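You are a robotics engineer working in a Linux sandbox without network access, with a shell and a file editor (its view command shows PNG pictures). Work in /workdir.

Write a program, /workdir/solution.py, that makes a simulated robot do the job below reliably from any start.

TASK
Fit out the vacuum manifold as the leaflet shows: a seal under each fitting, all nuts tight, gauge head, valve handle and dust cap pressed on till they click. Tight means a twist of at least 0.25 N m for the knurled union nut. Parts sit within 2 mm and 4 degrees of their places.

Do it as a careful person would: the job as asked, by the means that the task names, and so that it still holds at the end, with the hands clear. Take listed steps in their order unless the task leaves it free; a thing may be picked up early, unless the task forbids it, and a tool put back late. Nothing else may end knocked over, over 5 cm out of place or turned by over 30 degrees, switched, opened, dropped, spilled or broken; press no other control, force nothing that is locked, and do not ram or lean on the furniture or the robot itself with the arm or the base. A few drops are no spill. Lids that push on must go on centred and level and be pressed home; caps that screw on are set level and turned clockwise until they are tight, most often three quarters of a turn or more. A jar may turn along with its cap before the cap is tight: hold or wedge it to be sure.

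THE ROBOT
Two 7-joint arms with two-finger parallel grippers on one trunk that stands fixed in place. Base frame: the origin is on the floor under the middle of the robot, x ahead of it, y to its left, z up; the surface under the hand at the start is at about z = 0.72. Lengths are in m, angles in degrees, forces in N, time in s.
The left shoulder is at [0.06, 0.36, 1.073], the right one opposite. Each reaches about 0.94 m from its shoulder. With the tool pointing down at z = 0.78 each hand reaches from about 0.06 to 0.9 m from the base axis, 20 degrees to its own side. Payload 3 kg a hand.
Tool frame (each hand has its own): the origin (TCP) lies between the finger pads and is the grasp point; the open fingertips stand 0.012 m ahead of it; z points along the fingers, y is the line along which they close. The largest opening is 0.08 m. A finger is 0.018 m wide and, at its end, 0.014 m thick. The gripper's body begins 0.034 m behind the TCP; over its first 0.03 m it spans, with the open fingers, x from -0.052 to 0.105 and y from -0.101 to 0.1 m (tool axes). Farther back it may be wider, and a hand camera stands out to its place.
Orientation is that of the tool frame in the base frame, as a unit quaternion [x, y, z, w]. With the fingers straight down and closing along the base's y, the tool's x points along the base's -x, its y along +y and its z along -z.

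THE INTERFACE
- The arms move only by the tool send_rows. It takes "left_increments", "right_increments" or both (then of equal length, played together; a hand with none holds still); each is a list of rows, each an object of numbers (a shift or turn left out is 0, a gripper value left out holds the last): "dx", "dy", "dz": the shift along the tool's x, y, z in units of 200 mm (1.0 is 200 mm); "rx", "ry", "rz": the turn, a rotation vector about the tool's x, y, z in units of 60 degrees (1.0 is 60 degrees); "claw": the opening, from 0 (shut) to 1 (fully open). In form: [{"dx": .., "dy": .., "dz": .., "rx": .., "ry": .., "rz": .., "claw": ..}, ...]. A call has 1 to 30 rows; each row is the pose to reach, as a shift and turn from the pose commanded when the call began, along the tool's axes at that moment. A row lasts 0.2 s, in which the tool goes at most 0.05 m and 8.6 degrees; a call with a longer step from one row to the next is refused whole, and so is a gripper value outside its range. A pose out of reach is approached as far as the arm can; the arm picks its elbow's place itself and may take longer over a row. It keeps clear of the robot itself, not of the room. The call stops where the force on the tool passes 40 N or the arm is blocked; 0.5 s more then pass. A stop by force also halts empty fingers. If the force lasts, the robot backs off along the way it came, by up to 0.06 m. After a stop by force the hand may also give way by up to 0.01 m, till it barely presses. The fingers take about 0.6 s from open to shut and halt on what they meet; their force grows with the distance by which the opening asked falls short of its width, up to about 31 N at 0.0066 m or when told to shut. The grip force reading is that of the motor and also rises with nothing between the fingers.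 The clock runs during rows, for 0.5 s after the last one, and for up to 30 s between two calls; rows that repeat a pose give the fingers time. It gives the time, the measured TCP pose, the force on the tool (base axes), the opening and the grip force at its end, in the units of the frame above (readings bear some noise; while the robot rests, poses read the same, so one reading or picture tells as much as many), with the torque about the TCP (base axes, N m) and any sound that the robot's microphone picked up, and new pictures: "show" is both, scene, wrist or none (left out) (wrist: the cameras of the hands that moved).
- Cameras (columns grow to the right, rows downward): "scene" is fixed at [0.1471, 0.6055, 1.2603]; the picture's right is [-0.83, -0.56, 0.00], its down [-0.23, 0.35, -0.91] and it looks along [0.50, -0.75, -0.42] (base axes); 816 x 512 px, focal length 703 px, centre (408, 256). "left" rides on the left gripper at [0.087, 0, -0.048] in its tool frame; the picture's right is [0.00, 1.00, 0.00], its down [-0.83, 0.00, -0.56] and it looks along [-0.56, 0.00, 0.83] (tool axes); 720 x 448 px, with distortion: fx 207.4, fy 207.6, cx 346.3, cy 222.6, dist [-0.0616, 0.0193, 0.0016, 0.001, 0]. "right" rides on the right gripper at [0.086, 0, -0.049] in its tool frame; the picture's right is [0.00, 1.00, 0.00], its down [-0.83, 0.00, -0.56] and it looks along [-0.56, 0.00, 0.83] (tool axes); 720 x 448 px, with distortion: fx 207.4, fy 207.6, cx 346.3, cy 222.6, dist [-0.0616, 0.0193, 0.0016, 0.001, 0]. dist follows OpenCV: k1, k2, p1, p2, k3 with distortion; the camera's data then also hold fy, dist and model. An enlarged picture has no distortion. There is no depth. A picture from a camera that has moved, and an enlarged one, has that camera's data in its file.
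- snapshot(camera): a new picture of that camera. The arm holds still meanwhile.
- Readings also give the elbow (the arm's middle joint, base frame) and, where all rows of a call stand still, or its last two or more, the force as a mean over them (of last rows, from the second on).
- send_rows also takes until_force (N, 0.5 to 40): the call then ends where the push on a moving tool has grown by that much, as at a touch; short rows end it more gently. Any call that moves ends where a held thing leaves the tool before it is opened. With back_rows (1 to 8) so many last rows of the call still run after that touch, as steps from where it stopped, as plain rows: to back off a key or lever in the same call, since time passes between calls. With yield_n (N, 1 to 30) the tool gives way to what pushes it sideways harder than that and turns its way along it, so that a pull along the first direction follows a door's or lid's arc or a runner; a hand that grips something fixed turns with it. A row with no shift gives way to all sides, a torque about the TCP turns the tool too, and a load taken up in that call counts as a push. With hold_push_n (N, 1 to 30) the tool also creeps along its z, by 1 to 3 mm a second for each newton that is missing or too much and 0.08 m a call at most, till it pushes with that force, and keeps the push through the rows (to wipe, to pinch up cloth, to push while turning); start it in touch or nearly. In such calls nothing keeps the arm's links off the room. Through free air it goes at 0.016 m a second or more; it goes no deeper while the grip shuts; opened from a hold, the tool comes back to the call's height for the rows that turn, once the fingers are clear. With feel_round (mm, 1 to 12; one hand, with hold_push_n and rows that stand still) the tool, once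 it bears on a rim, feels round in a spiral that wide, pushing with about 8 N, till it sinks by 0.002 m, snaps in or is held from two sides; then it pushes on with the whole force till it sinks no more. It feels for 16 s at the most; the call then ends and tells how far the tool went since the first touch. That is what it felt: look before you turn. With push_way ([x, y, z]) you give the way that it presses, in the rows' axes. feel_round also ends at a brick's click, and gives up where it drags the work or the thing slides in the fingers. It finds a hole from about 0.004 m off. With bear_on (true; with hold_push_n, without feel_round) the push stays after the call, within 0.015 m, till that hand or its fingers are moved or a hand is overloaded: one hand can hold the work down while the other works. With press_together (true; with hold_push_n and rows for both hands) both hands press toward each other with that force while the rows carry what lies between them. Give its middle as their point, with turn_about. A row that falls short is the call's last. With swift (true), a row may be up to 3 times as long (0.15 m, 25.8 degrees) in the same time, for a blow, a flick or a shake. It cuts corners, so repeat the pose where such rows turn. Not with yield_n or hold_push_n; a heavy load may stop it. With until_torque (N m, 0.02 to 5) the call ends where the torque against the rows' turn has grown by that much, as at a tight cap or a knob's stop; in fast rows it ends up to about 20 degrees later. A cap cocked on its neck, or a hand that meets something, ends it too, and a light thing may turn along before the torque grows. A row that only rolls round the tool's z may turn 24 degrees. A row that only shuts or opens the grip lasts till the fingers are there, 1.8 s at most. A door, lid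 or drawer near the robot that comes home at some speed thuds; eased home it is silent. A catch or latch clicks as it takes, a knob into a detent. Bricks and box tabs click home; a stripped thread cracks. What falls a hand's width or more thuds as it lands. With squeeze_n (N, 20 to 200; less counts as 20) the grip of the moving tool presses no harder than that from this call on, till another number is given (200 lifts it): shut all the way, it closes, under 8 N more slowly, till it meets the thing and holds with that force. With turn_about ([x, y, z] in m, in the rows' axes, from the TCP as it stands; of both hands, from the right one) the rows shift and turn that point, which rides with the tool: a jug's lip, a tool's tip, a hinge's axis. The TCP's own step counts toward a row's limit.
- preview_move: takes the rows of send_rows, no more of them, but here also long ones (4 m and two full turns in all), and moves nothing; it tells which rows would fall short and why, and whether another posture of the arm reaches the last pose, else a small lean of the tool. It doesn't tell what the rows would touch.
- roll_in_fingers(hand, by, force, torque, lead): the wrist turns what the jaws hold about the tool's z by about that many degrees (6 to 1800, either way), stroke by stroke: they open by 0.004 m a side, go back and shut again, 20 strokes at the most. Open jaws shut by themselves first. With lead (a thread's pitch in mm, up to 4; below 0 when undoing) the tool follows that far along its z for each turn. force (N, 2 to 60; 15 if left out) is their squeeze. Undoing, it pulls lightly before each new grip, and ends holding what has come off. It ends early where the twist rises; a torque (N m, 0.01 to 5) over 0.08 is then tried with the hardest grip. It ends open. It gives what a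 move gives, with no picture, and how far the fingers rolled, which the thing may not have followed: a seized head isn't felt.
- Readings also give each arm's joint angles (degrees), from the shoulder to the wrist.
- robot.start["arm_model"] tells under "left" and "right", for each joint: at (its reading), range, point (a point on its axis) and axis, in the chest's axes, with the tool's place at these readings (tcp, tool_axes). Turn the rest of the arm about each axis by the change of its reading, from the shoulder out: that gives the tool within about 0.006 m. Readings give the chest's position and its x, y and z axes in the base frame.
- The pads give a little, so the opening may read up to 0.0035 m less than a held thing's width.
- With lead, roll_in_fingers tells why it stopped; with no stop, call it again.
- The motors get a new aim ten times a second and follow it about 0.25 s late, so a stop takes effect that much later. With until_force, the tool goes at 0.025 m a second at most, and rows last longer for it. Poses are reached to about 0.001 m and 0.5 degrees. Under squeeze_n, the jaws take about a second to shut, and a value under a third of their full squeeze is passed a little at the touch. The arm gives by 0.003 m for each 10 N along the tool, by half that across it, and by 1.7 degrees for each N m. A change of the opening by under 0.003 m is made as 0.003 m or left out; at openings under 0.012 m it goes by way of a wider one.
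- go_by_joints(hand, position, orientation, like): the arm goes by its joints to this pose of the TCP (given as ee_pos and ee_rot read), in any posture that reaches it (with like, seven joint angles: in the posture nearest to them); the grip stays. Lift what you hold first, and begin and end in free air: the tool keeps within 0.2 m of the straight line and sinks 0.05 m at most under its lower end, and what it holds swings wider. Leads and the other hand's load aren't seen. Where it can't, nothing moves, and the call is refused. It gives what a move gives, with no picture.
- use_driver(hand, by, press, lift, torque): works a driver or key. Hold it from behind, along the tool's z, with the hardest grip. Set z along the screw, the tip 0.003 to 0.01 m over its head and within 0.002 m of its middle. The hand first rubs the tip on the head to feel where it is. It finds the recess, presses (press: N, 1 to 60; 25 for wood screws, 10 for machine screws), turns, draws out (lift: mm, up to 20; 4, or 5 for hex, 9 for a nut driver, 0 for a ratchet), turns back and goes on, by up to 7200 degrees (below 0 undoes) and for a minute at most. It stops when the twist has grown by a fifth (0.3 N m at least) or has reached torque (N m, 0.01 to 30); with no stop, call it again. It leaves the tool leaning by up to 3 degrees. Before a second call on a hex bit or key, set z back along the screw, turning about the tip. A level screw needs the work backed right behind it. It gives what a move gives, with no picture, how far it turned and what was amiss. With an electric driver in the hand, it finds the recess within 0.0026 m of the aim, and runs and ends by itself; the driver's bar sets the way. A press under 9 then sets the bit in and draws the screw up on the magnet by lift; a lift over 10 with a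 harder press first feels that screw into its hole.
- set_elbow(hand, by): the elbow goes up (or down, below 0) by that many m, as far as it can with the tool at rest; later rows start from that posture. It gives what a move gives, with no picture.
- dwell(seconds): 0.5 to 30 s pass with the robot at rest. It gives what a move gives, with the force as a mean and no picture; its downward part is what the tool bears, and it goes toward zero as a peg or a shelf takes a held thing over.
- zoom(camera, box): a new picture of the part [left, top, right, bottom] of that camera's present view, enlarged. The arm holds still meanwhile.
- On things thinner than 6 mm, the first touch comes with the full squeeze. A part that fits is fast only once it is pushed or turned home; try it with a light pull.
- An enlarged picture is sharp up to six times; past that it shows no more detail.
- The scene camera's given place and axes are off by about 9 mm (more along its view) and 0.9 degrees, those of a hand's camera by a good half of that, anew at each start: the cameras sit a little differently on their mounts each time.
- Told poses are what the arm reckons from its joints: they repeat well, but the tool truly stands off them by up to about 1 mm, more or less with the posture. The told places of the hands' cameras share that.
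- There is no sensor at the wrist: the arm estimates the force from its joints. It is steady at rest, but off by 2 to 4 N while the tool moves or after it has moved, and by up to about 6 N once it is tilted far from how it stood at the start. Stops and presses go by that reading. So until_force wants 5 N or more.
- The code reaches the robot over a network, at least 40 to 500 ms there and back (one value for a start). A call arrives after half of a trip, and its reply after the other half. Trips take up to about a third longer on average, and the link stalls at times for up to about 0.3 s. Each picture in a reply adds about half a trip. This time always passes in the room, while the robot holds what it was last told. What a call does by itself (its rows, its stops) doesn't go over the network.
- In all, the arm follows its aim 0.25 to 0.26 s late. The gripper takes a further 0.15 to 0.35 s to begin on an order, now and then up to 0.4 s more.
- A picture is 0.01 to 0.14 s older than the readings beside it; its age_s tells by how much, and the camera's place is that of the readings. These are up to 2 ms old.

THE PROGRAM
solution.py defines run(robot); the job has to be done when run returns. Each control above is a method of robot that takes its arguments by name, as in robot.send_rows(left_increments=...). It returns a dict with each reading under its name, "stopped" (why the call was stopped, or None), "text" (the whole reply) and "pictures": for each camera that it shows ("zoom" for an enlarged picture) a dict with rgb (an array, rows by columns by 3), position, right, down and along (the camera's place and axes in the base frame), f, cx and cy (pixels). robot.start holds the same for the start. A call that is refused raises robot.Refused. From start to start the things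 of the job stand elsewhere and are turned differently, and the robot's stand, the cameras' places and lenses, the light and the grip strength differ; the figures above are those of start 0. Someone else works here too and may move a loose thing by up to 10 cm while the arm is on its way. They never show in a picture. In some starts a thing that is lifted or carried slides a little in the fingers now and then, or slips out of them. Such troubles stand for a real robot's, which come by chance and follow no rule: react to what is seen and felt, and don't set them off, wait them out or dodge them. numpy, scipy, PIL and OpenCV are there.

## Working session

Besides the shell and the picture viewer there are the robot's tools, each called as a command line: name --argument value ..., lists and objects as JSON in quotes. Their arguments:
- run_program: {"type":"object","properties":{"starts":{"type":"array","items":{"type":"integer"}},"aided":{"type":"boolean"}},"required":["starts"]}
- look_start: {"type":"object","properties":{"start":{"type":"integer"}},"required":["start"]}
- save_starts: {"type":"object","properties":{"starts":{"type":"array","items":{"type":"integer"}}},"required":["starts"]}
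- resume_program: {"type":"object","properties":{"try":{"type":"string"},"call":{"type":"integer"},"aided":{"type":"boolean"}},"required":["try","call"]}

Start 0 reads:
time: 0.0
left_ee_pos: [0.6653, 0.1546, 1.0432]
left_ee_rot: [0.0, 1.0, 0.0, 0.0]
left_force: [0.0, 0.0, 0.0]
left_torque: [0.0, 0.0, 0.0]
left_opening: 0.0799
left_grasp_force: 0.0
left_joint angles: [12.9, 17.1, 6.5, 99.9, -2.1, 63.1, 20.1]
left_elbow: [0.2251, 0.313, 1.351]
right_ee_pos: [0.4595, -0.3341, 1.0138]
right_ee_rot: [0.0, 1.0, 0.0, 0.001]
right_force: [0.0, 0.0, 0.0]
right_torque: [0.0, 0.0, 0.0]
right_opening: 0.0799
right_grasp_force: 0.1
right_joint angles: [0.8, -21.4, 3.0, 150.3, 1.3, 51.1, 2.6]
right_elbow: [0.0209, -0.3561, 1.397]
chest position: [-0.0001, 0.0001, 1.0729]
chest axes: [[1.0, 0.0, 0.0], [0.0, 1.0, 0.0], [0.0, 0.0, 1.0]]
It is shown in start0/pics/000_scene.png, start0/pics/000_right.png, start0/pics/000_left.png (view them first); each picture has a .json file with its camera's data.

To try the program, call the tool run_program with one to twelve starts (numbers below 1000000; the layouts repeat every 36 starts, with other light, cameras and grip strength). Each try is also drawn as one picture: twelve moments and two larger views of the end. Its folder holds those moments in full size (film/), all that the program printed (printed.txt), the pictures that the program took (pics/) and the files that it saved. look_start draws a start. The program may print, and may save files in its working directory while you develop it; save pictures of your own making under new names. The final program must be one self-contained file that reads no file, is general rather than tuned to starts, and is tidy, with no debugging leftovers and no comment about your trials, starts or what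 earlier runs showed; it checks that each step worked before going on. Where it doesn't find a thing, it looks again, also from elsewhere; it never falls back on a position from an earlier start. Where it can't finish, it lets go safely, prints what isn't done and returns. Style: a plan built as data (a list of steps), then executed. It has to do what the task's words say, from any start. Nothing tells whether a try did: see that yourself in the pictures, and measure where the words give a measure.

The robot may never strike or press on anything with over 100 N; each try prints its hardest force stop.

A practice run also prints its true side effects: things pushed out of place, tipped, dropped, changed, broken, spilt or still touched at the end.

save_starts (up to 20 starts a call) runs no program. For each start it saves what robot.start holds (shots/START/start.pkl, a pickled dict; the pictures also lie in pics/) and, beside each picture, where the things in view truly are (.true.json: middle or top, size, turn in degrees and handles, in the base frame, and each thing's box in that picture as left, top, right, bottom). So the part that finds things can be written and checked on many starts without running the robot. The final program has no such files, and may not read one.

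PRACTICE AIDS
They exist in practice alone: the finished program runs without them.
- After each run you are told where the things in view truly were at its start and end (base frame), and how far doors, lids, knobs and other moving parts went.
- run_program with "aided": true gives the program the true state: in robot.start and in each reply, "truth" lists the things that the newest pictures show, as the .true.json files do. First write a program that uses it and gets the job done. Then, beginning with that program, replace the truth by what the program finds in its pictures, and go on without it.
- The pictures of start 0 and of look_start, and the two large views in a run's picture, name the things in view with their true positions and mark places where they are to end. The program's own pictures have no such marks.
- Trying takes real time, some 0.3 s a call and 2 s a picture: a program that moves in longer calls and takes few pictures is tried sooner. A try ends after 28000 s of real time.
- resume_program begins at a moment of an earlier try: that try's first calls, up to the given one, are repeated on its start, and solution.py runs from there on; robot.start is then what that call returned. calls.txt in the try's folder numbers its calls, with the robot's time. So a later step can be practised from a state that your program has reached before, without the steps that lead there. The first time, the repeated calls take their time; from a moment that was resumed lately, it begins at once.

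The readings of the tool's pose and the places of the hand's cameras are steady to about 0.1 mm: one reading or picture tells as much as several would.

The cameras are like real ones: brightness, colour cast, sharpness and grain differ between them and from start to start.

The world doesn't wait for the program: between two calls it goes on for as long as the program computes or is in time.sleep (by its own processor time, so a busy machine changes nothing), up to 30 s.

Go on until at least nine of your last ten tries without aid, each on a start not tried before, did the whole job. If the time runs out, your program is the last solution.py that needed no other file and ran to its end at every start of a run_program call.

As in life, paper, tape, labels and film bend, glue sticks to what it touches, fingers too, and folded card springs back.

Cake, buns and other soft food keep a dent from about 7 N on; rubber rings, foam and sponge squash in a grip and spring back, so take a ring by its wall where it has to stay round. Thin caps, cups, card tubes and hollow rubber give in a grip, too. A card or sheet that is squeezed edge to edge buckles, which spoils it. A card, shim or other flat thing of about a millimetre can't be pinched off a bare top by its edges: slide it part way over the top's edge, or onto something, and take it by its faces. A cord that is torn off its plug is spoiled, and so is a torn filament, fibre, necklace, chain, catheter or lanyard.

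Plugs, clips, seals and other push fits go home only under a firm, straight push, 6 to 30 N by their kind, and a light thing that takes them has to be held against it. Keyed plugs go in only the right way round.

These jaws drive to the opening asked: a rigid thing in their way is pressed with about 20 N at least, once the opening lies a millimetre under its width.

```bash
cd /workdir; ls -laR . | head -50; cat start0/pics/*.json; nproc; free -g; python3 -V
```

```text
.:
total 16
drwxr-xr-x  4 agent agent 4096 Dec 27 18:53 .
drwxr-xr-x 22 root  root  4096 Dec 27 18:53 ..
drwxr-xr-x  2 agent agent 4096 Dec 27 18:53 pics
drwxr-xr-x  3 agent agent 4096 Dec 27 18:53 start0

./pics:
total 8
drwxr-xr-x 2 agent agent 4096 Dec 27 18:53 .
drwxr-xr-x 4 agent agent 4096 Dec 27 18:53 ..

./start0:
total 12
drwxr-xr-x 3 agent agent 4096 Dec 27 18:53 .
drwxr-xr-x 4 agent agent 4096 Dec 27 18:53 ..
drwxr-xr-x 2 agent agent 4096 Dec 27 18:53 pics

./start0/pics:
total 1420
drwxr-xr-x 2 agent agent   4096 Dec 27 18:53 .
drwxr-xr-x 3 agent agent   4096 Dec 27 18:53 ..
-rw-r--r-- 1 agent agent    271 Jan  1  1970 000_left.json
-rw-r--r-- 1 agent agent 462398 Jan  1  1970 000_left.png
-rw-r--r-- 1 agent agent    272 Jan  1  1970 000_right.json
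-rw-r--r-- 1 agent agent 417710 Jan  1  1970 000_right.png
-rw-r--r-- 1 agent agent    198 Jan  1  1970 000_scene.json
-rw-r--r-- 1 agent agent 550901 Jan  1  1970 000_scene.png
{"position": [0.5769, 0.1545, 1.0909], "right": [0.0008, 1.0, -0.0009], "down": [0.827, -0.0002, 0.5622], "along": [0.5622, -0.0012, -0.827], "f": 207.4, "cx": 346.3, "cy": 222.6, "fy": 207.6, "dist": [-0.0616, 0.0193, 0.0016, 0.001, 0], "model": "radial", "age_s": 0.02}{"position": [0.3726, -0.3344, 1.063], "right": [-0.0005, 1.0, -0.0012], "down": [0.826, 0.0011, 0.5637], "along": [0.5637, -0.0007, -0.826], "f": 207.4, "cx": 346.3, "cy": 222.6, "fy": 207.6, "dist": [-0.0616, 0.0193, 0.0016, 0.001, 0], "model": "radial", "age_s": 0.037}{"position": [0.1471, 0.6055, 1.2603], "right": [-0.8314, -0.5556, 0.0], "down": [-0.2332, 0.349, -0.9077], "along": [0.5043, -0.7547, -0.4197], "f": 703.4, "cx": 408.0, "cy": 256.0, "age_s": 0.031}2
               total        used        free      shared  buff/cache   available
Mem:               3           0           3           0           0           3
Swap:              0           0           0
Python 3.13.15
```

View /workdir/start0/pics/000_scene.png

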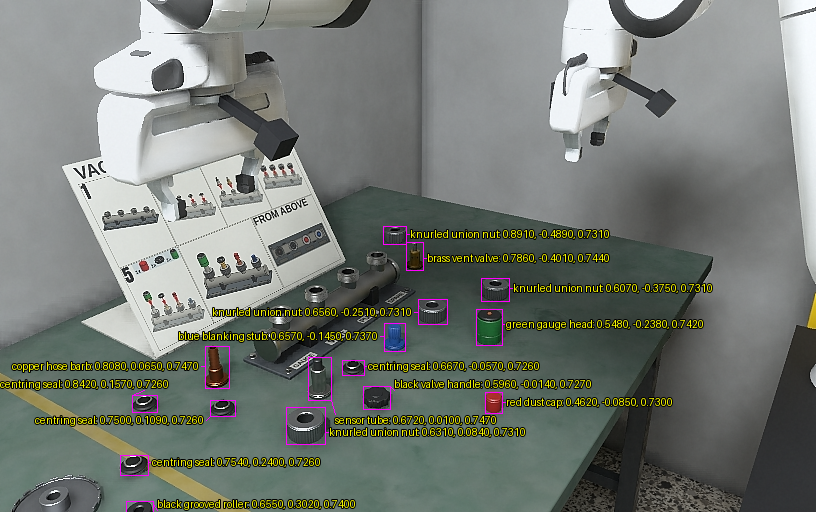

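View /workdir/start0/pics/000_left.png

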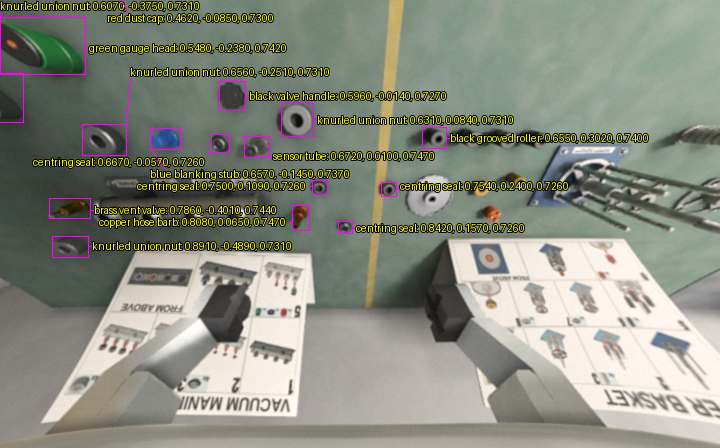

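View /workdir/start0/pics/000_right.png

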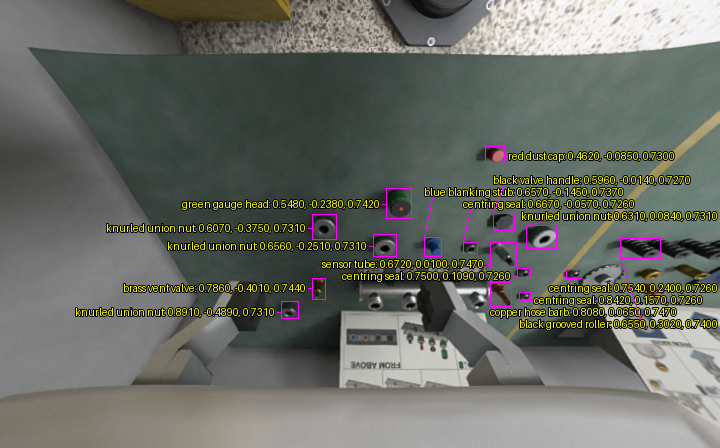

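save_starts --starts '[0,1,2,3,4,5,6,7,8,9,10,11,12,13,14,15,16,17,18,19]'

```text
shots/0: start.pkl, pics/000_scene.true.json, pics/000_right.true.json, pics/000_left.true.json
shots/1: start.pkl, pics/000_scene.true.json, pics/000_right.true.json, pics/000_left.true.json
shots/2: start.pkl, pics/000_scene.true.json, pics/000_right.true.json, pics/000_left.true.json
shots/3: start.pkl, pics/000_scene.true.json, pics/000_right.true.json, pics/000_left.true.json
shots/4: start.pkl, pics/000_scene.true.json, pics/000_right.true.json, pics/000_left.true.json
shots/5: start.pkl, pics/000_scene.true.json, pics/000_right.true.json, pics/000_left.true.json
shots/6: start.pkl, pics/000_scene.true.json, pics/000_right.true.json, pics/000_left.true.json
shots/7: start.pkl, pics/000_scene.true.json, pics/000_right.true.json, pics/000_left.true.json
shots/8: start.pkl, pics/000_scene.true.json, pics/000_right.true.json, pics/000_left.true.json
shots/9: start.pkl, pics/000_scene.true.json, pics/000_right.true.json, pics/000_left.true.json
shots/10: start.pkl, pics/000_scene.true.json, pics/000_right.true.json, pics/000_left.true.json
shots/11: start.pkl, pics/000_scene.true.json, pics/000_right.true.json, pics/000_left.true.json
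shots/12: start.pkl, pics/000_scene.true.json, pics/000_right.true.json, pics/000_left.true.json
shots/13: start.pkl, pics/000_scene.true.json, pics/000_right.true.json, pics/000_left.true.json
shots/14: start.pkl, pics/000_scene.true.json, pics/000_right.true.json, pics/000_left.true.json
shots/15: start.pkl, pics/000_scene.true.json, pics/000_right.true.json, pics/000_left.true.json
shots/16: start.pkl, pics/000_scene.true.json, pics/000_right.true.json, pics/000_left.true.json
shots/17: start.pkl, pics/000_scene.true.json, pics/000_right.true.json, pics/000_left.true.json
shots/18: start.pkl, pics/000_scene.true.json, pics/000_right.true.json, pics/000_left.true.json
shots/19: start.pkl, pics/000_scene.true.json, pics/000_right.true.json, pics/000_left.true.json
```

save_starts --starts '[20,21,22,23,24,25,26,27,28,29,30,31,32,33,34,35]'

```text
shots/20: start.pkl, pics/000_scene.true.json, pics/000_right.true.json, pics/000_left.true.json
shots/21: start.pkl, pics/000_scene.true.json, pics/000_right.true.json, pics/000_left.true.json
shots/22: start.pkl, pics/000_scene.true.json, pics/000_right.true.json, pics/000_left.true.json
shots/23: start.pkl, pics/000_scene.true.json, pics/000_right.true.json, pics/000_left.true.json
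shots/24: start.pkl, pics/000_scene.true.json, pics/000_right.true.json, pics/000_left.true.json
shots/25: start.pkl, pics/000_scene.true.json, pics/000_right.true.json, pics/000_left.true.json
shots/26: start.pkl, pics/000_scene.true.json, pics/000_right.true.json, pics/000_left.true.json
shots/27: start.pkl, pics/000_scene.true.json, pics/000_right.true.json, pics/000_left.true.json
shots/28: start.pkl, pics/000_scene.true.json, pics/000_right.true.json, pics/000_left.true.json
shots/29: start.pkl, pics/000_scene.true.json, pics/000_right.true.json, pics/000_left.true.json
shots/30: start.pkl, pics/000_scene.true.json, pics/000_right.true.json, pics/000_left.true.json
shots/31: start.pkl, pics/000_scene.true.json, pics/000_right.true.json, pics/000_left.true.json
shots/32: start.pkl, pics/000_scene.true.json, pics/000_right.true.json, pics/000_left.true.json
shots/33: start.pkl, pics/000_scene.true.json, pics/000_right.true.json, pics/000_left.true.json
shots/34: start.pkl, pics/000_scene.true.json, pics/000_right.true.json, pics/000_left.true.json
shots/35: start.pkl, pics/000_scene.true.json, pics/000_right.true.json, pics/000_left.true.json
```

```bash
cd /workdir; ls shots/0 shots/0/pics; cat shots/0/pics/000_scene.true.json; python3 -c "
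import pickle
d=pickle.load(open('shots/0/start.pkl','rb'))
for k,v in d.items():
    if k!='pictures': print(k, v)
for k,v in d['pictures'].items():
    print(k, {a:(b if a!='rgb' else b.shape) for a,b in v.items()})
"; pip list 2>/dev/null
```

```text
shots/0:
pics
start.pkl

shots/0/pics:
000_left.json
000_left.png
000_left.true.json
000_right.json
000_right.png
000_right.true.json
000_scene.json
000_scene.png
000_scene.true.json
{"time_s": 0.0, "things": [{"name": "centring seal", "centre": [0.75, 0.109, 0.726], "size": [0.03, 0.029, 0.012], "yaw": -126.0, "tilt": 0, "foot_top_z": [0.72, 0.732], "box": [210, 400, 235, 416]}, {"name": "sensor tube", "centre": [0.672, 0.01, 0.747], "size": [0.031, 0.031, 0.054], "yaw": -148.0, "tilt": 0, "foot_top_z": [0.72, 0.774], "box": [308, 357, 331, 400]}, {"name": "centring seal", "centre": [0.754, 0.24, 0.726], "size": [0.03, 0.029, 0.012], "yaw": -31.0, "tilt": 0, "foot_top_z": [0.72, 0.732], "box": [120, 455, 148, 475]}, {"name": "brass vent valve", "centre": [0.786, -0.401, 0.744], "size": [0.031, 0.031, 0.048], "yaw": -115.0, "tilt": 0, "foot_top_z": [0.72, 0.768], "box": [406, 242, 423, 270]}, {"name": "centring seal", "centre": [0.842, 0.157, 0.726], "size": [0.03, 0.029, 0.012], "yaw": -38.0, "tilt": 0, "foot_top_z": [0.72, 0.732], "box": [132, 395, 157, 412]}, {"name": "copper hose barb", "centre": [0.808, 0.065, 0.747], "size": [0.031, 0.031, 0.054], "yaw": -21.0, "tilt": 0, "foot_top_z": [0.72, 0.774], "box": [205, 346, 229, 388]}, {"name": "centring seal", "centre": [0.667, -0.057, 0.726], "size": [0.03, 0.029, 0.012], "yaw": 20.0, "tilt": 0, "foot_top_z": [0.72, 0.732], "box": [342, 360, 364, 375]}, {"name": "blue blanking stub", "centre": [0.657, -0.145, 0.737], "size": [0.031, 0.031, 0.034], "yaw": -22.0, "tilt":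 0, "foot_top_z": [0.72, 0.754], "box": [384, 323, 405, 351]}, {"name": "knurled union nut", "centre": [0.631, 0.084, 0.731], "size": [0.046, 0.046, 0.023], "yaw": 172.0, "tilt": 0, "foot_top_z": [0.72, 0.743], "box": [286, 407, 325, 444]}, {"name": "knurled union nut", "centre": [0.607, -0.375, 0.731], "size": [0.046, 0.046, 0.023], "yaw": 98.0, "tilt": 0, "foot_top_z": [0.72, 0.743], "box": [481, 278, 509, 301]}, {"name": "knurled union nut", "centre": [0.891, -0.489, 0.731], "size": [0.046, 0.046, 0.023], "yaw": -152.0, "tilt": 0, "foot_top_z": [0.72, 0.743], "box": [383, 226, 406, 244]}, {"name": "knurled union nut", "centre": [0.656, -0.251, 0.731], "size": [0.046, 0.046, 0.023], "yaw": 33.0, "tilt": 0, "foot_top_z": [0.72, 0.743], "box": [418, 299, 447, 324]}, {"name": "green gauge head", "centre": [0.548, -0.238, 0.742], "size": [0.038, 0.038, 0.044], "yaw": 153.0, "tilt": 0, "foot_top_z": [0.72, 0.764], "box": [476, 309, 502, 345]}, {"name": "black valve handle", "centre": [0.596, -0.014, 0.727], "size": [0.035, 0.035, 0.015], "yaw": -157.0, "tilt": 0, "foot_top_z": [0.72, 0.735], "box": [363, 386, 390, 409]}, {"name": "red dust cap", "centre": [0.462, -0.085, 0.73], "size": [0.02, 0.02, 0.02], "yaw": 134.0, "tilt": 0, "foot_top_z": [0.72, 0.74], "box": [485, 392, 502, 413]}, {"name": "black grooved roller", "centre": [0.655, 0.302, 0.74], "size": [0.024, 0.023, 0.04], "yaw": -90.0, "tilt": 0, "foot_top_z": [0.72, 0.76], "box": [126, 501, 153, 512]}]}stopped None
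text time: 0.0
left_ee_pos: [0.6653, 0.1546, 1.0432]
left_ee_rot: [0.0, 1.0, 0.0, 0.0]
left_force: [0.0, 0.0, 0.0]
left_torque: [0.0, 0.0, 0.0]
left_opening: 0.0799
left_grasp_force: 0.0
left_joint angles: [12.9, 17.1, 6.5, 99.9, -2.1, 63.1, 20.1]
left_elbow: [0.2251, 0.313, 1.351]
right_ee_pos: [0.4595, -0.3341, 1.0138]
right_ee_rot: [0.0, 1.0, 0.0, 0.001]
right_force: [0.0, 0.0, 0.0]
right_torque: [0.0, 0.0, 0.0]
right_opening: 0.0799
right_grasp_force: 0.1
right_joint angles: [0.8, -21.4, 3.0, 150.3, 1.3, 51.1, 2.6]
right_elbow: [0.0209, -0.3561, 1.397]
chest position: [-0.0001, 0.0001, 1.0729]
chest axes: [[1.0, 0.0, 0.0], [0.0, 1.0, 0.0], [0.0, 0.0, 1.0]]
time 0.0
left_ee_pos [0.6653, 0.1546, 1.0432]
left_ee_rot [0.0, 1.0, 0.0, 0.0]
left_force [0.0, 0.0, 0.0]
left_torque [0.0, 0.0, 0.0]
left_opening 0.0799
left_grasp_force 0.0
left_joint angles [12.9, 17.1, 6.5, 99.9, -2.1, 63.1, 20.1]
left_elbow [0.2251, 0.313, 1.351]
right_ee_pos [0.4595, -0.3341, 1.0138]
right_ee_rot [0.0, 1.0, 0.0, 0.001]
right_force [0.0, 0.0, 0.0]
right_torque [0.0, 0.0, 0.0]
right_opening 0.0799
right_grasp_force 0.1
right_joint angles [0.8, -21.4, 3.0, 150.3, 1.3, 51.1, 2.6]
right_elbow [0.0209, -0.3561, 1.397]
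chest position [-0.0001, 0.0001, 1.0729]
chest axes [[1.0, 0.0, 0.0], [0.0, 1.0, 0.0], [0.0, 0.0, 1.0]]
arm_model {'left': {'at': [12.93, 17.14, 6.5, 99.94, -2.14, 63.05, 20.09], 'range': [[-164.0, 164.0], [-99.0, 99.0], [-164.0, 164.0], [6.0, 174.0], [-164.0, 164.0], [-33.0, 179.0], [-209.0, 119.0]], 'point': [[0.06, 0.36, 0.0], [0.06, 0.36, 0.0], [0.1508, 0.3392, 0.302], [0.225, 0.3125, 0.2778], [0.5826, 0.1849, 0.1772], [0.5826, 0.1849, 0.1772], [0.6652, 0.1546, 0.0702]], 'axis': [[0.0, 0.0, -1.0], [0.2238, 0.9746, 0.0], [-0.2872, 0.0659, -0.9556], [0.3278, 0.9442, -0.0333], [-0.837, 0.3066, 0.4533], [0.3439, 0.939, 0.0], [0.0001, 0.0, 1.0]], 'slides': [False, False, False, False, False, False, False], 'tcp': [0.6652, 0.1546, -0.0298], 'tool_axes': [[-1.0, 0.0004, 0.0001], [0.0004, 1.0, 0.0], [-0.0001, 0.0, -1.0]]}, 'right': {'at': [0.76, -21.45, 2.95, 150.27, 1.35, 51.09, 2.62], 'range': [[-164.0, 164.0], [-99.0, 99.0], [-164.0, 164.0], [6.0, 174.0], [-164.0, 164.0], [-33.0, 179.0], [-209.0, 119.0]], 'point': [[0.06, -0.36, 0.0], [0.06, -0.36, 0.0], [-0.0555, -0.3615, 0.2941], [0.0211, -0.3563, 0.3242], [0.3715, -0.3381, 0.1477], [0.3715, -0.3381, 0.1477], [0.4595, -0.3341, 0.0408]], 'axis': [[0.0, 0.0, 1.0], [-0.0132, 0.9999, 0.0], [-0.3656, -0.0048, 0.9308], [-0.0612, 0.998, -0.0188], [0.7781, 0.0358, -0.6271], [-0.0465, 0.9989, -0.0005], [0.0013, -0.0005, -1.0]], 'slides': [False, False, False, False, False, False, False], 'tcp': [0.4596, -0.3341, -0.0592], 'tool_axes': [[-1.0, -0.0007, -0.0013], [-0.0007, 1.0, -0.0005], [0.0013, -0.0005, -1.0]]}}
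scene {'position': array([0.1471, 0.6055, 1.2603]), 'right': array([-0.8314, -0.5556,  0.    ]), 'down': array([-0.2332,  0.349 , -0.9077]), 'along': array([ 0.5043, -0.7547, -0.4197]), 'f': 703.4, 'cx': 408.0, 'cy': 256.0, 'age_s': 0.031, 'rgb': (512, 816, 3)}
right {'position': array([ 0.3726, -0.3344,  1.063 ]), 'right': array([-5.0e-04,  1.0e+00, -1.2e-03]), 'down': array([0.826 , 0.0011, 0.5637]), 'along': array([ 5.637e-01, -7.000e-04, -8.260e-01]), 'f': 207.4, 'cx': 346.3, 'cy': 222.6, 'fy': 207.6, 'dist': array([-0.0616,  0.0193,  0.0016,  0.001 ,  0.    ]), 'model': 'radial', 'age_s': 0.037, 'rgb': (448, 720, 3)}
left {'position': array([0.5769, 0.1545, 1.0909]), 'right': array([ 8.e-04,  1.e+00, -9.e-04]), 'down': array([ 8.270e-01, -2.000e-04,  5.622e-01]), 'along': array([ 0.5622, -0.0012, -0.827 ]), 'f': 207.4, 'cx': 346.3, 'cy': 222.6, 'fy': 207.6, 'dist': array([-0.0616,  0.0193,  0.0016,  0.001 ,  0.    ]), 'model': 'radial', 'age_s': 0.02, 'rgb': (448, 720, 3)}
```

```bash
cd /workdir; python3 -c "
import numpy, scipy, cv2, PIL
print(numpy.__version__, scipy.__version__, cv2.__version__, PIL.__version__)
"; python3 -c "import matplotlib; print('mpl')"; python3 -c "import sklearn; print('sk')"; python3 -c "import torch; print('torch')"; which gcc g++ cc; 
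mkdir -p v; python3 -c "
import cv2, numpy as np
for k in range(3):
    ims=[cv2.resize(cv2.imread(f'shots/{i}/pics/000_scene.png'),(612,384),interpolation=cv2.INTER_AREA) for i in range(k*12,k*12+12)]
    for i,im in enumerate(ims): cv2.putText(im,str(k*12+i),(5,25),0,0.8,(0,0,255),2)
    cv2.imwrite(f'v/sheet{k}.png',np.vstack([np.hstack(ims[r*3:r*3+3]) for r in range(4)]))
"
```

```text
2.3.5 1.16.1 4.12.0 12.3.0Traceback (most recent call last):
  File "<string>", line 1, in <module>
    import matplotlib; print('mpl')
    ^^^^^^^^^^^^^^^^^
ModuleNotFoundError: No module named 'matplotlib'
Traceback (most recent call last):
  File "<string>", line 1, in <module>
    import sklearn; print('sk')
    ^^^^^^^^^^^^^^
ModuleNotFoundError: No module named 'sklearn'
Traceback (most recent call last):
  File "<string>", line 1, in <module>
    import torch; print('torch')
    ^^^^^^^^^^^^
ModuleNotFoundError: No module named 'torch'
which: no gcc in (/usr/local/sbin:/usr/local/bin:/usr/sbin:/usr/bin:/sbin:/bin)
which: no g++ in (/usr/local/sbin:/usr/local/bin:/usr/sbin:/usr/bin:/sbin:/bin)
which: no cc in (/usr/local/sbin:/usr/local/bin:/usr/sbin:/usr/bin:/sbin:/bin)
```

View /workdir/v/sheet0.png

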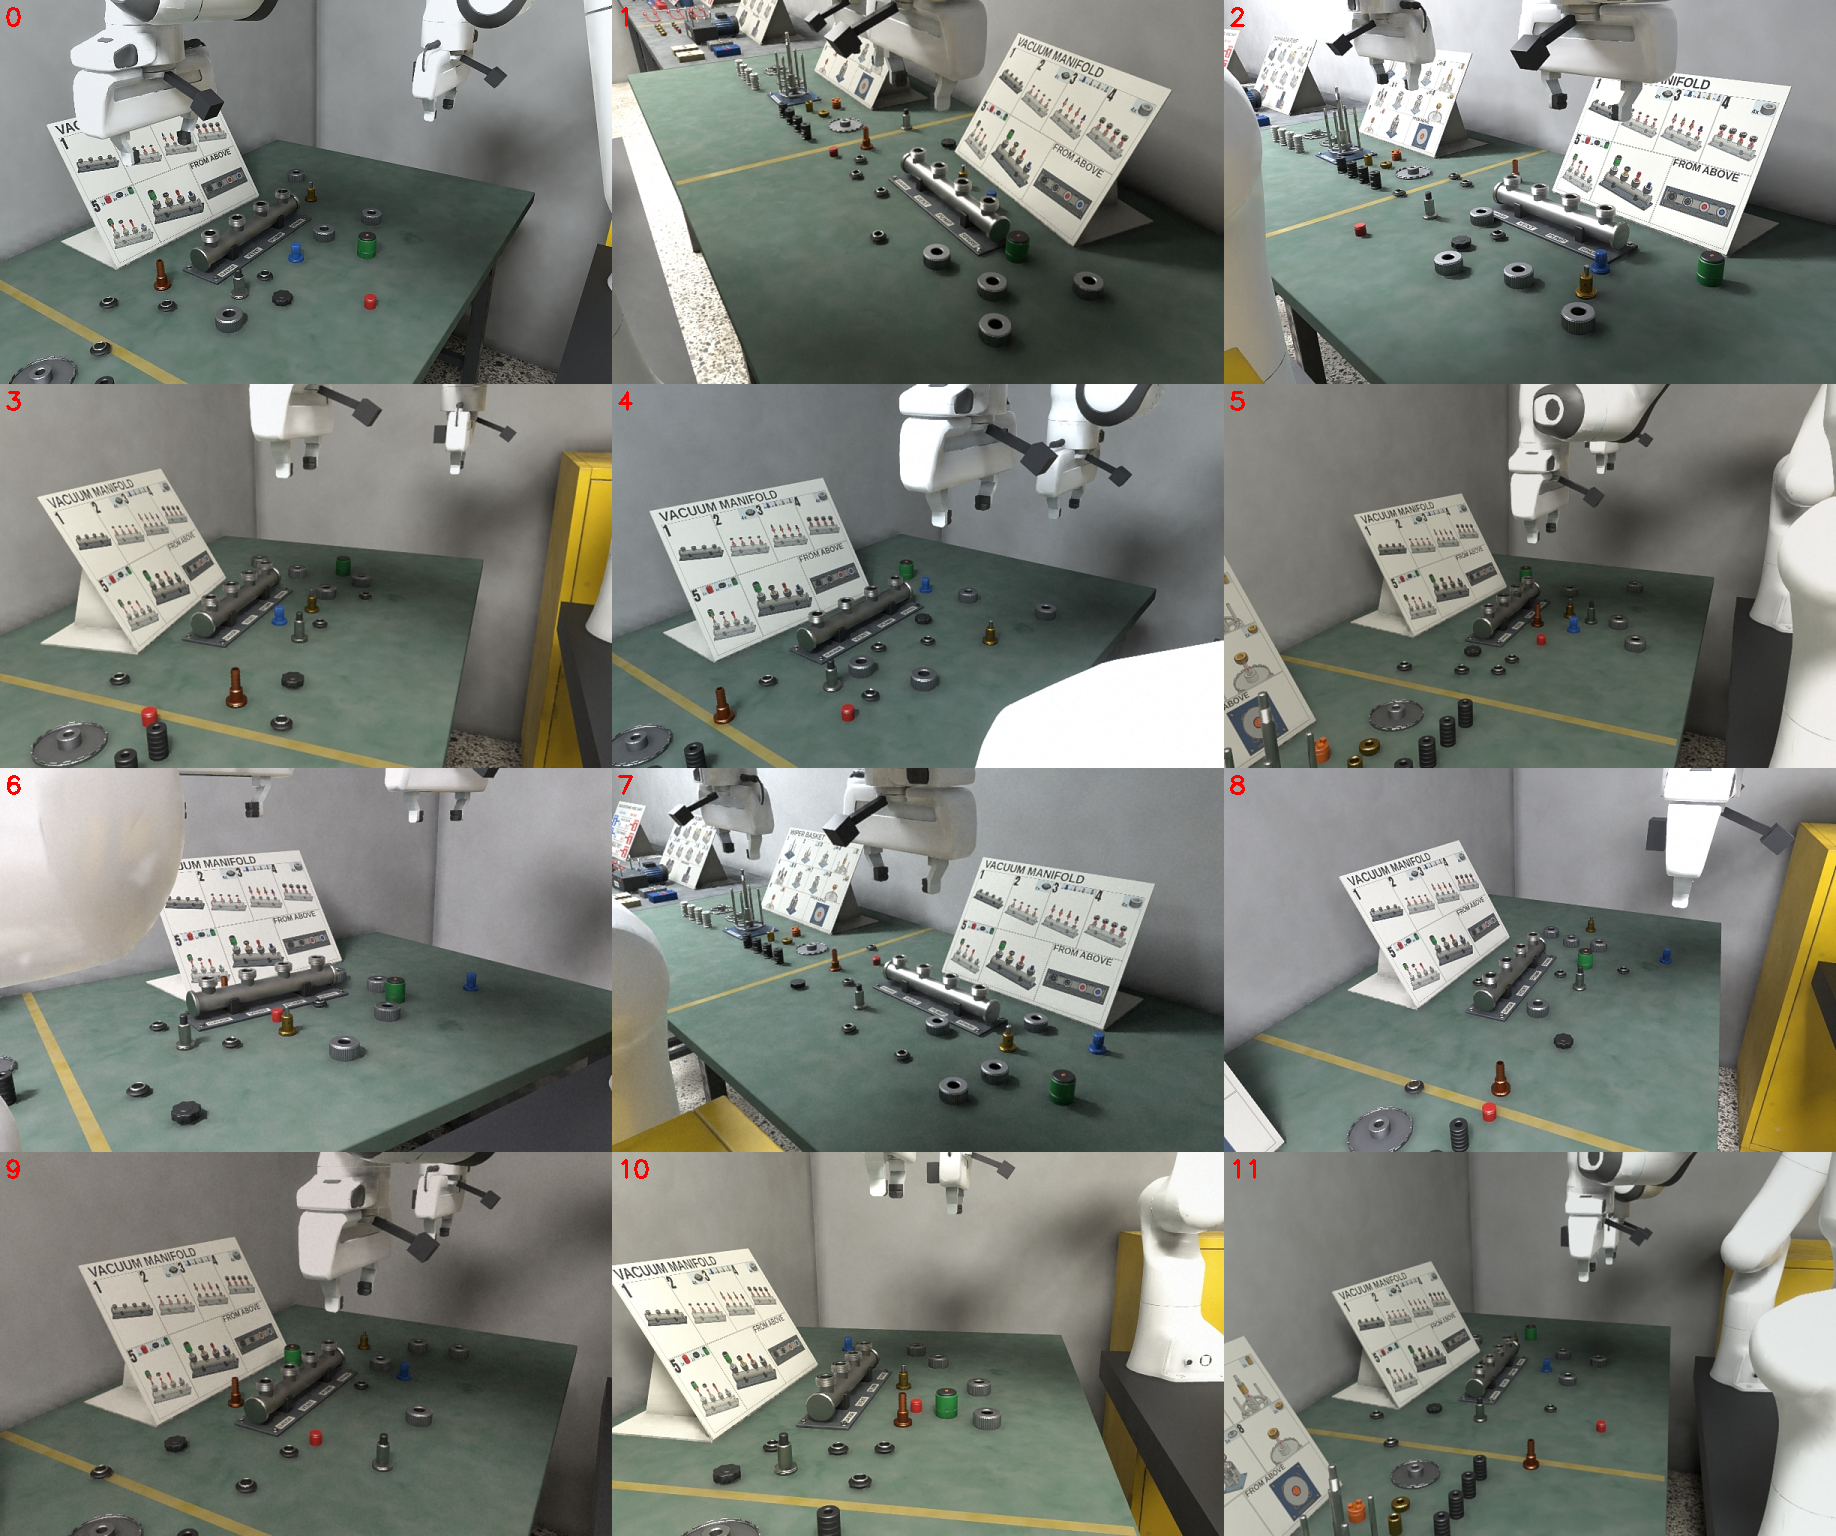

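```bash
cd /workdir; cat > tab.py <<'E'
import json,pickle,collections,numpy as np
names=collections.Counter()
allp=collections.defaultdict(list)
for i in range(36):
    th={}
    for c in ['scene','left','right']:
        for t in json.load(open(f'shots/{i}/pics/000_{c}.true.json'))['things']:
            th[(t['name'],tuple(t['centre']))]=t
    d=pickle.load(open(f'shots/{i}/start.pkl','rb'))
    cnt=collections.Counter(k[0] for k in th)
    for k,t in th.items():
        names[k[0]]+=1; allp[k[0]].append(t['centre']+t['size']+[t['tilt']]+t['foot_top_z'])
    print(i,d['left_ee_pos'],d['right_ee_pos'],d['chest position'],d['pictures']['scene']['position'],d['pictures']['left']['f'], d['left_ee_rot'])
for n,v in allp.items():
    v=np.array(v); print(n,len(v),v.min(0),v.max(0))
E
python3 tab.py
```

```text
0 [0.6653, 0.1546, 1.0432] [0.4595, -0.3341, 1.0138] [-0.0001, 0.0001, 1.0729] [0.1471 0.6055 1.2603] 207.4 [0.0, 1.0, 0.0, 0.0]
1 [0.5864, 0.0107, 0.9988] [0.4765, -0.3539, 1.0588] [0.0001, -0.0001, 1.0728] [ 0.1693 -0.8613  1.2553] 207.4 [0.0, 1.0, 0.0, 0.0]
2 [0.4833, 0.0421, 1.0041] [0.4787, -0.3828, 1.0187] [0.0002, 0.0001, 1.073] [ 0.0032 -0.775   1.1318] 207.4 [0.0, 1.0, 0.0, 0.0]
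3 [0.5589, -0.0189, 1.0507] [0.3945, -0.5218, 1.0061] [-0.0001, -0.0, 1.0731] [0.2973 0.6544 1.1285] 207.4 [0.0, 1.0, 0.0, 0.0]
4 [0.4081, 0.0448, 1.0691] [0.4352, -0.356, 0.9887] [0.0, 0.0001, 1.073] [0.0626 0.5845 1.2286] 207.4 [0.0, 1.0, 0.0, 0.0]
5 [0.5116, 0.0737, 0.9973] [0.4997, -0.3405, 1.082] [0.0001, 0.0001, 1.0729] [0.1869 0.9742 1.188 ] 207.4 [0.0, 1.0, 0.0, -0.001]
6 [0.4077, 0.0501, 1.0804] [0.4577, -0.3588, 1.0683] [0.0, -0.0002, 1.0729] [-0.1666  0.3106  1.0648] 207.4 [-0.001, 1.0, 0.0, 0.0]
7 [0.4091, 0.033, 1.0701] [0.4198, -0.3844, 1.0827] [-0.0001, -0.0002, 1.0729] [-0.0062 -0.8573  1.2113] 207.4 [0.0, 1.0, 0.0, 0.0]
8 [0.4794, 0.0764, 1.0471] [0.5185, -0.3885, 1.0715] [-0.0001, 0.0001, 1.073] [0.4652 0.6549 1.2027] 207.4 [0.0, 1.0, 0.0, 0.0]
9 [0.4828, 0.0465, 0.9894] [0.4974, -0.3841, 1.0175] [0.0002, -0.0, 1.0731] [0.2021 0.6564 1.1499] 207.4 [-0.001, 1.0, 0.0, 0.0]
10 [0.5296, 0.1072, 1.0896] [0.486, -0.2617, 1.0682] [0.0001, -0.0, 1.073] [0.3856 0.7686 1.0635] 207.4 [0.0, 1.0, 0.0, 0.0]
11 [0.4082, -0.0417, 1.0583] [0.4132, -0.5148, 1.0079] [-0.0001, -0.0, 1.0732] [0.2587 0.9701 1.2519] 207.4 [0.0, 1.0, -0.001, 0.0]
12 [0.6259, 0.1234, 1.0827] [0.4995, -0.335, 1.0743] [0.0001, -0.0001, 1.0732] [-0.024  -0.8137  1.1775] 207.4 [0.001, 1.0, 0.0, 0.0]
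13 [0.4848, -0.0127, 0.9983] [0.4926, -0.4389, 0.997] [-0.0001, -0.0002, 1.0731] [0.2104 0.5713 1.1316] 207.4 [0.0, 1.0, 0.0, 0.0]
14 [0.5391, 0.1249, 1.083] [0.5605, -0.3822, 1.0903] [-0.0001, -0.0001, 1.0731] [ 0.1852 -0.1784  1.8211] 207.4 [0.0, 1.0, 0.0, 0.0]
15 [0.501, 0.1155, 1.0879] [0.5535, -0.4242, 0.9943] [0.0001, -0.0001, 1.073] [0.1946 0.5642 1.2654] 207.4 [0.0, 1.0, 0.0, 0.001]
16 [0.4072, 0.0521, 1.0759] [0.4454, -0.3274, 1.0763] [-0.0002, 0.0, 1.073] [0.2416 0.6235 1.1618] 207.4 [0.0, 1.0, 0.0, 0.001]
17 [0.6111, 0.0213, 1.0051] [0.4956, -0.4933, 1.086] [0.0, 0.0, 1.0729] [ 0.0465 -0.8433  1.1666] 207.4 [0.0, 1.0, 0.0, 0.0]
18 [0.5117, 0.1388, 1.0103] [0.424, -0.2963, 1.0137] [0.0, 0.0, 1.0731] [0.2708 0.6488 1.1555] 207.4 [-0.001, 1.0, 0.0, 0.0]
19 [0.6286, 0.0004, 1.0129] [0.4042, -0.4367, 1.0864] [-0.0001, -0.0, 1.0729] [0.2139 0.5342 1.0852] 207.4 [-0.001, 1.0, 0.0, 0.0]
20 [0.4064, 0.0572, 1.0912] [0.5306, -0.3593, 1.0481] [-0.0001, -0.0001, 1.0732] [ 0.0454 -0.8684  1.1601] 207.4 [0.0, 1.0, 0.0, 0.0]
21 [0.4815, 0.0593, 0.9904] [0.5391, -0.3403, 1.0118] [0.0, 0.0001, 1.0729] [0.2676 0.6694 1.2351] 207.4 [0.0, 1.0, 0.0, 0.0]
22 [0.5865, -0.01, 1.0767] [0.4898, -0.4276, 1.0637] [-0.0, 0.0001, 1.073] [0.0527 0.5723 1.2442] 207.4 [-0.001, 1.0, -0.001, 0.001]
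23 [0.4077, -0.0442, 1.0958] [0.3735, -0.4361, 1.0852] [0.0001, 0.0001, 1.0728] [ 0.3135 -0.0924  1.824 ] 207.4 [0.0, 1.0, 0.0, -0.001]
24 [0.4093, -0.031, 1.0883] [0.4326, -0.4398, 1.0233] [0.0, 0.0001, 1.073] [0.1575 1.2427 1.3794] 207.4 [-0.001, 1.0, 0.0, 0.0]
25 [0.5311, 0.0849, 0.9991] [0.4908, -0.2572, 1.0155] [0.0001, 0.0, 1.0731] [-0.0298 -0.8617  1.1649] 207.4 [0.002, 1.0, 0.001, 0.002]
26 [0.4079, 0.0441, 1.0544] [0.4078, -0.3327, 1.0333] [-0.0, 0.0001, 1.073] [0.3019 0.7408 1.1002] 207.4 [0.0, 1.0, 0.0, 0.0]
27 [0.535, 0.0263, 1.0871] [0.4814, -0.4336, 1.073] [0.0, 0.0001, 1.073] [0.2215 0.6277 1.2145] 207.4 [-0.001, 1.0, 0.0, 0.0]
28 [0.6693, 0.1139, 1.0955] [0.4911, -0.3132, 1.0731] [0.0001, 0.0003, 1.0732] [-0.1005  0.7915  1.3729] 207.4 [-0.001, 1.0, 0.0, 0.0]
29 [0.5956, 0.1488, 1.0962] [0.4159, -0.3306, 1.0255] [-0.0, 0.0001, 1.0728] [0.2937 0.7185 1.1999] 207.4 [-0.001, 1.0, 0.0, 0.0]
30 [0.5893, 0.1107, 1.0825] [0.441, -0.3695, 0.9972] [0.0, -0.0001, 1.0729] [ 0.0315 -0.706   1.1322] 207.4 [0.0, 1.0, 0.0, 0.0]
31 [0.5087, 0.1693, 0.9974] [0.4547, -0.3324, 1.0011] [0.0, -0.0001, 1.0732] [0.4471 0.7125 1.1311] 207.4 [-0.001, 1.0, 0.0, 0.0]
32 [0.6061, 0.0293, 1.0424] [0.4554, -0.4461, 0.9989] [-0.0002, -0.0, 1.0733] [0.1305 0.6308 1.0814] 207.4 [0.0, 1.0, 0.0, -0.001]
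33 [0.5835, 0.0272, 1.0068] [0.5014, -0.3853, 1.0489] [0.0001, 0.0, 1.0729] [0.3084 0.5729 1.2914] 207.4 [0.0, 1.0, 0.0, 0.0]
34 [0.5633, 0.2159, 1.061] [0.5285, -0.2177, 1.0501] [-0.0, -0.0001, 1.0731] [0.5235 0.7328 1.1446] 207.4 [0.0, 1.0, 0.0, 0.0]
35 [0.4071, 0.0516, 1.0696] [0.4841, -0.4005, 1.0722] [0.0, -0.0001, 1.0729] [0.1877 0.6408 1.26  ] 207.4 [0.0, 1.0, 0.001, -0.001]
centring seal 144 [ 0.339 -0.424  0.726  0.03   0.029  0.012  0.     0.719  0.732] [0.896 0.252 0.727 0.03  0.029 0.012 6.    0.72  0.735]
sensor tube 36 [ 0.366 -0.248  0.747  0.031  0.031  0.054  0.     0.72   0.774] [0.855 0.231 0.747 0.031 0.031 0.054 0.    0.72  0.774]
brass vent valve 36 [ 0.464 -0.607  0.744  0.031  0.031  0.048  0.     0.72   0.768] [ 0.826 -0.024  0.744  0.031  0.031  0.048  0.     0.72   0.768]
copper hose barb 36 [ 0.412 -0.157  0.747  0.031  0.031  0.054  0.     0.72   0.774] [0.841 0.213 0.747 0.031 0.031 0.054 0.    0.72  0.774]
blue blanking stub 36 [ 0.405 -0.628  0.737  0.031  0.031  0.034  0.     0.72   0.754] [ 0.835 -0.1    0.737  0.031  0.031  0.034  0.     0.72   0.754]
knurled union nut 144 [ 0.359 -0.67   0.731  0.046  0.046  0.023  0.     0.72   0.743] [0.9   0.084 0.731 0.046 0.046 0.023 0.    0.72  0.743]
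green gauge head 36 [ 0.42  -0.627  0.742  0.038  0.038  0.044  0.     0.72   0.764] [ 0.904 -0.082  0.742  0.038  0.038  0.044  0.     0.72   0.764]
black valve handle 36 [ 0.386 -0.275  0.727  0.035  0.035  0.015  0.     0.72   0.735] [0.866 0.229 0.727 0.035 0.035 0.015 0.    0.72  0.735]
red dust cap 36 [ 0.368 -0.145  0.73   0.02   0.02   0.02   0.     0.72   0.74 ] [0.859 0.246 0.73  0.02  0.02  0.02  0.    0.72  0.74 ]
black grooved roller 29 [0.555 0.202 0.74  0.024 0.023 0.04  0.    0.72  0.76 ] [0.705 0.302 0.74  0.024 0.023 0.04  0.    0.72  0.76 ]
manifold leaflet 1 [ 0.902 -0.158  0.853  0.42   0.193  0.265  0.     0.72   0.985] [ 0.902 -0.158  0.853  0.42   0.193  0.265  0.     0.72   0.985]
```

```bash
cd /workdir; cat > solution.py <<'E'
def run(robot):
    r = robot.zoom(camera="scene", box=[480, 80, 760, 350])
    print(r["text"])
    r = robot.zoom(camera="scene", box=[340, 200, 600, 400])
    for b in ([490,100,630,190],[620,110,760,220],[450,180,590,310],[570,220,730,340]):
        r = robot.zoom(camera="scene", box=b)
    print(r["pictures"]["zoom"]["rgb"].shape, {k:v for k,v in r["pictures"]["zoom"].items() if k!="rgb"})
    print(robot.start.get("truth"))
    print([m for m in dir(robot) if not m.startswith("_")])
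E
```

```text
(no output)
```

run_program --starts '[7]' --aided true

```text
start 7: the program ran to its end; ended at 1 s after 6 calls; force stops 0; side effects: none; picture: runs/003_start7/film.png
truly, at the start (base frame, m): centring seal middle [0.837, 0.21, 0.726], turned 157.0 degrees; sensor tube middle [0.595, -0.047, 0.747], turned 167.0 degrees; centring seal middle [0.521, -0.259, 0.726], turned 23.0 degrees; brass vent valve middle [0.68, -0.372, 0.744], turned -108.0 degrees; centring seal middle [0.514, -0.113, 0.726], turned 30.0 degrees; copper hose barb middle [0.682, 0.162, 0.747], turned -73.0 degrees; centring seal middle [0.649, 0.067, 0.726], turned 41.0 degrees; blue blanking stub middle [0.789, -0.491, 0.737], turned 173.0 degrees; knurled union nut middle [0.637, -0.236, 0.731], turned -123.0 degrees; knurled union nut middle [0.502, -0.4, 0.731], turned -111.0 degrees; knurled union nut middle [0.781, -0.364, 0.731], turned -156.0 degrees; knurled union nut middle [0.589, -0.413, 0.731], turned 145.0 degrees; green gauge head middle [0.618, -0.522, 0.742], turned 30.0 degrees; black valve handle middle [0.558, 0.138, 0.727], turned 148.0 degrees; red dust cap middle [0.777, 0.116, 0.73], turned 84.0 degrees
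truly, at the end (base frame, m): centring seal middle [0.837, 0.21, 0.726], turned 157.0 degrees; sensor tube middle [0.595, -0.047, 0.747], turned 167.0 degrees; centring seal middle [0.521, -0.259, 0.726], turned 23.0 degrees; brass vent valve middle [0.68, -0.372, 0.744], turned -108.0 degrees; centring seal middle [0.514, -0.113, 0.726], turned 30.0 degrees; copper hose barb middle [0.682, 0.162, 0.747], turned -73.0 degrees; centring seal middle [0.649, 0.067, 0.726], turned 41.0 degrees; blue blanking stub middle [0.789, -0.491, 0.737], turned 173.0 degrees; knurled union nut middle [0.637, -0.236, 0.731], turned -123.0 degrees; knurled union nut middle [0.502, -0.4, 0.731], turned -111.0 degrees; knurled union nut middle [0.781, -0.364, 0.731], turned -156.0 degrees; knurled union nut middle [0.589, -0.413, 0.731], turned 145.0 degrees; green gauge head middle [0.618, -0.522, 0.742], turned 30.0 degrees; black valve handle middle [0.558, 0.138, 0.727], turned 148.0 degrees; red dust cap middle [0.777, 0.116, 0.73], turned 84.0 degrees
 cx and cy of its own
(512, 816, 3) {'position': array([-0.0062, -0.8573,  1.2113]), 'right': array([ 0.7166, -0.6974,  0.    ]), 'down': array([-0.2657, -0.273 , -0.9246]), 'along': array([ 0.6448,  0.6626, -0.381 ]), 'f': 3001.0, 'cx': -624.5, 'cy': 153.6, 'age_s': 0.051}
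[{'name': 'centring seal', 'centre': [0.837, 0.21, 0.726], 'size': [0.03, 0.029, 0.012], 'yaw': 157.0, 'tilt': 0, 'foot_top_z': [0.72, 0.732]}, {'name': 'sensor tube', 'centre': [0.595, -0.047, 0.747], 'size': [0.031, 0.031, 0.054], 'yaw': 167.0, 'tilt': 0, 'foot_top_z': [0.72, 0.774]}, {'name': 'centring seal', 'centre': [0.521, -0.259, 0.726], 'size': [0.03, 0.029, 0.012], 'yaw': 23.0, 'tilt': 0, 'foot_top_z': [0.72, 0.732]}, {'name': 'brass vent valve', 'centre': [0.68, -0.372, 0.744], 'size': [0.031, 0.031, 0.048], 'yaw': -108.0, 'tilt': 0, 'foot_top_z': [0.72, 0.768]}, {'name': 'centring seal', 'centre': [0.514, -0.113, 0.726], 'size': [0.03, 0.029, 0.012], 'yaw': 30.0, 'tilt': 0, 'foot_top_z': [0.72, 0.732]}, {'name': 'copper hose barb', 'centre': [0.682, 0.162, 0.747], 'size': [0.031, 0.031, 0.054], 'yaw': -73.0, 'tilt': 0, 'foot_top_z': [0.72, 0.774]}, {'name': 'centring seal', 'centre': [0.649, 0.067, 0.726], 'size': [0.03, 0.029, 0.012], 'yaw': 41.0, 'tilt': 0, 'foot_top_z': [0.72, 0.732]}, {'name': 'blue blanking stub', 'centre': [0.789, -0.491, 0.737], 'size': [0.031, 0.031, 0.034], 'yaw': 173.0, 'tilt': 0, 'foot_top_z': [0.72, 0.754]}, {'name': 'knurled union nut', 'centre': [0.637, -0.236, 0.731], 'size': [0.046, 0.046, 0.023], 'yaw': -123.0, 'tilt': 0, 'foot_top_z': [0.72, 0.743]}, {'name': 'knurled union nut', 'centre': [0.502, -0.4, 0.731], 'size': [0.046, 0.046, 0.023], 'yaw': -111.0, 'tilt': 0, 'foot_top_z': [0.72, 0.743]}, {'name': 'knurled union nut', 'centre': [0.781, -0.364, 0.731], 'size': [0.046, 0.046, 0.023], 'yaw': -156.0, 'tilt': 0, 'foot_top_z': [0.72, 0.743]}, {'name': 'knurled union nut', 'centre': [0.589, -0.413, 0.731], 'size': [0.046, 0.046, 0.023], 'yaw': 145.0, 'tilt': 0, 'foot_top_z': [0.72, 0.743]}, {'name': 'green gauge head', 'centre':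 [0.618, -0.522, 0.742], 'size': [0.038, 0.038, 0.044], 'yaw': 30.0, 'tilt': 0, 'foot_top_z': [0.72, 0.764]}, {'name': 'black valve handle', 'centre': [0.558, 0.138, 0.727], 'size': [0.035, 0.035, 0.015], 'yaw': 148.0, 'tilt': 0, 'foot_top_z': [0.72, 0.735]}, {'name': 'red dust cap', 'centre': [0.777, 0.116, 0.73], 'size': [0.02, 0.02, 0.02], 'yaw': 84.0, 'tilt': 0, 'foot_top_z': [0.72, 0.74]}]
['Refused', 'start']
```

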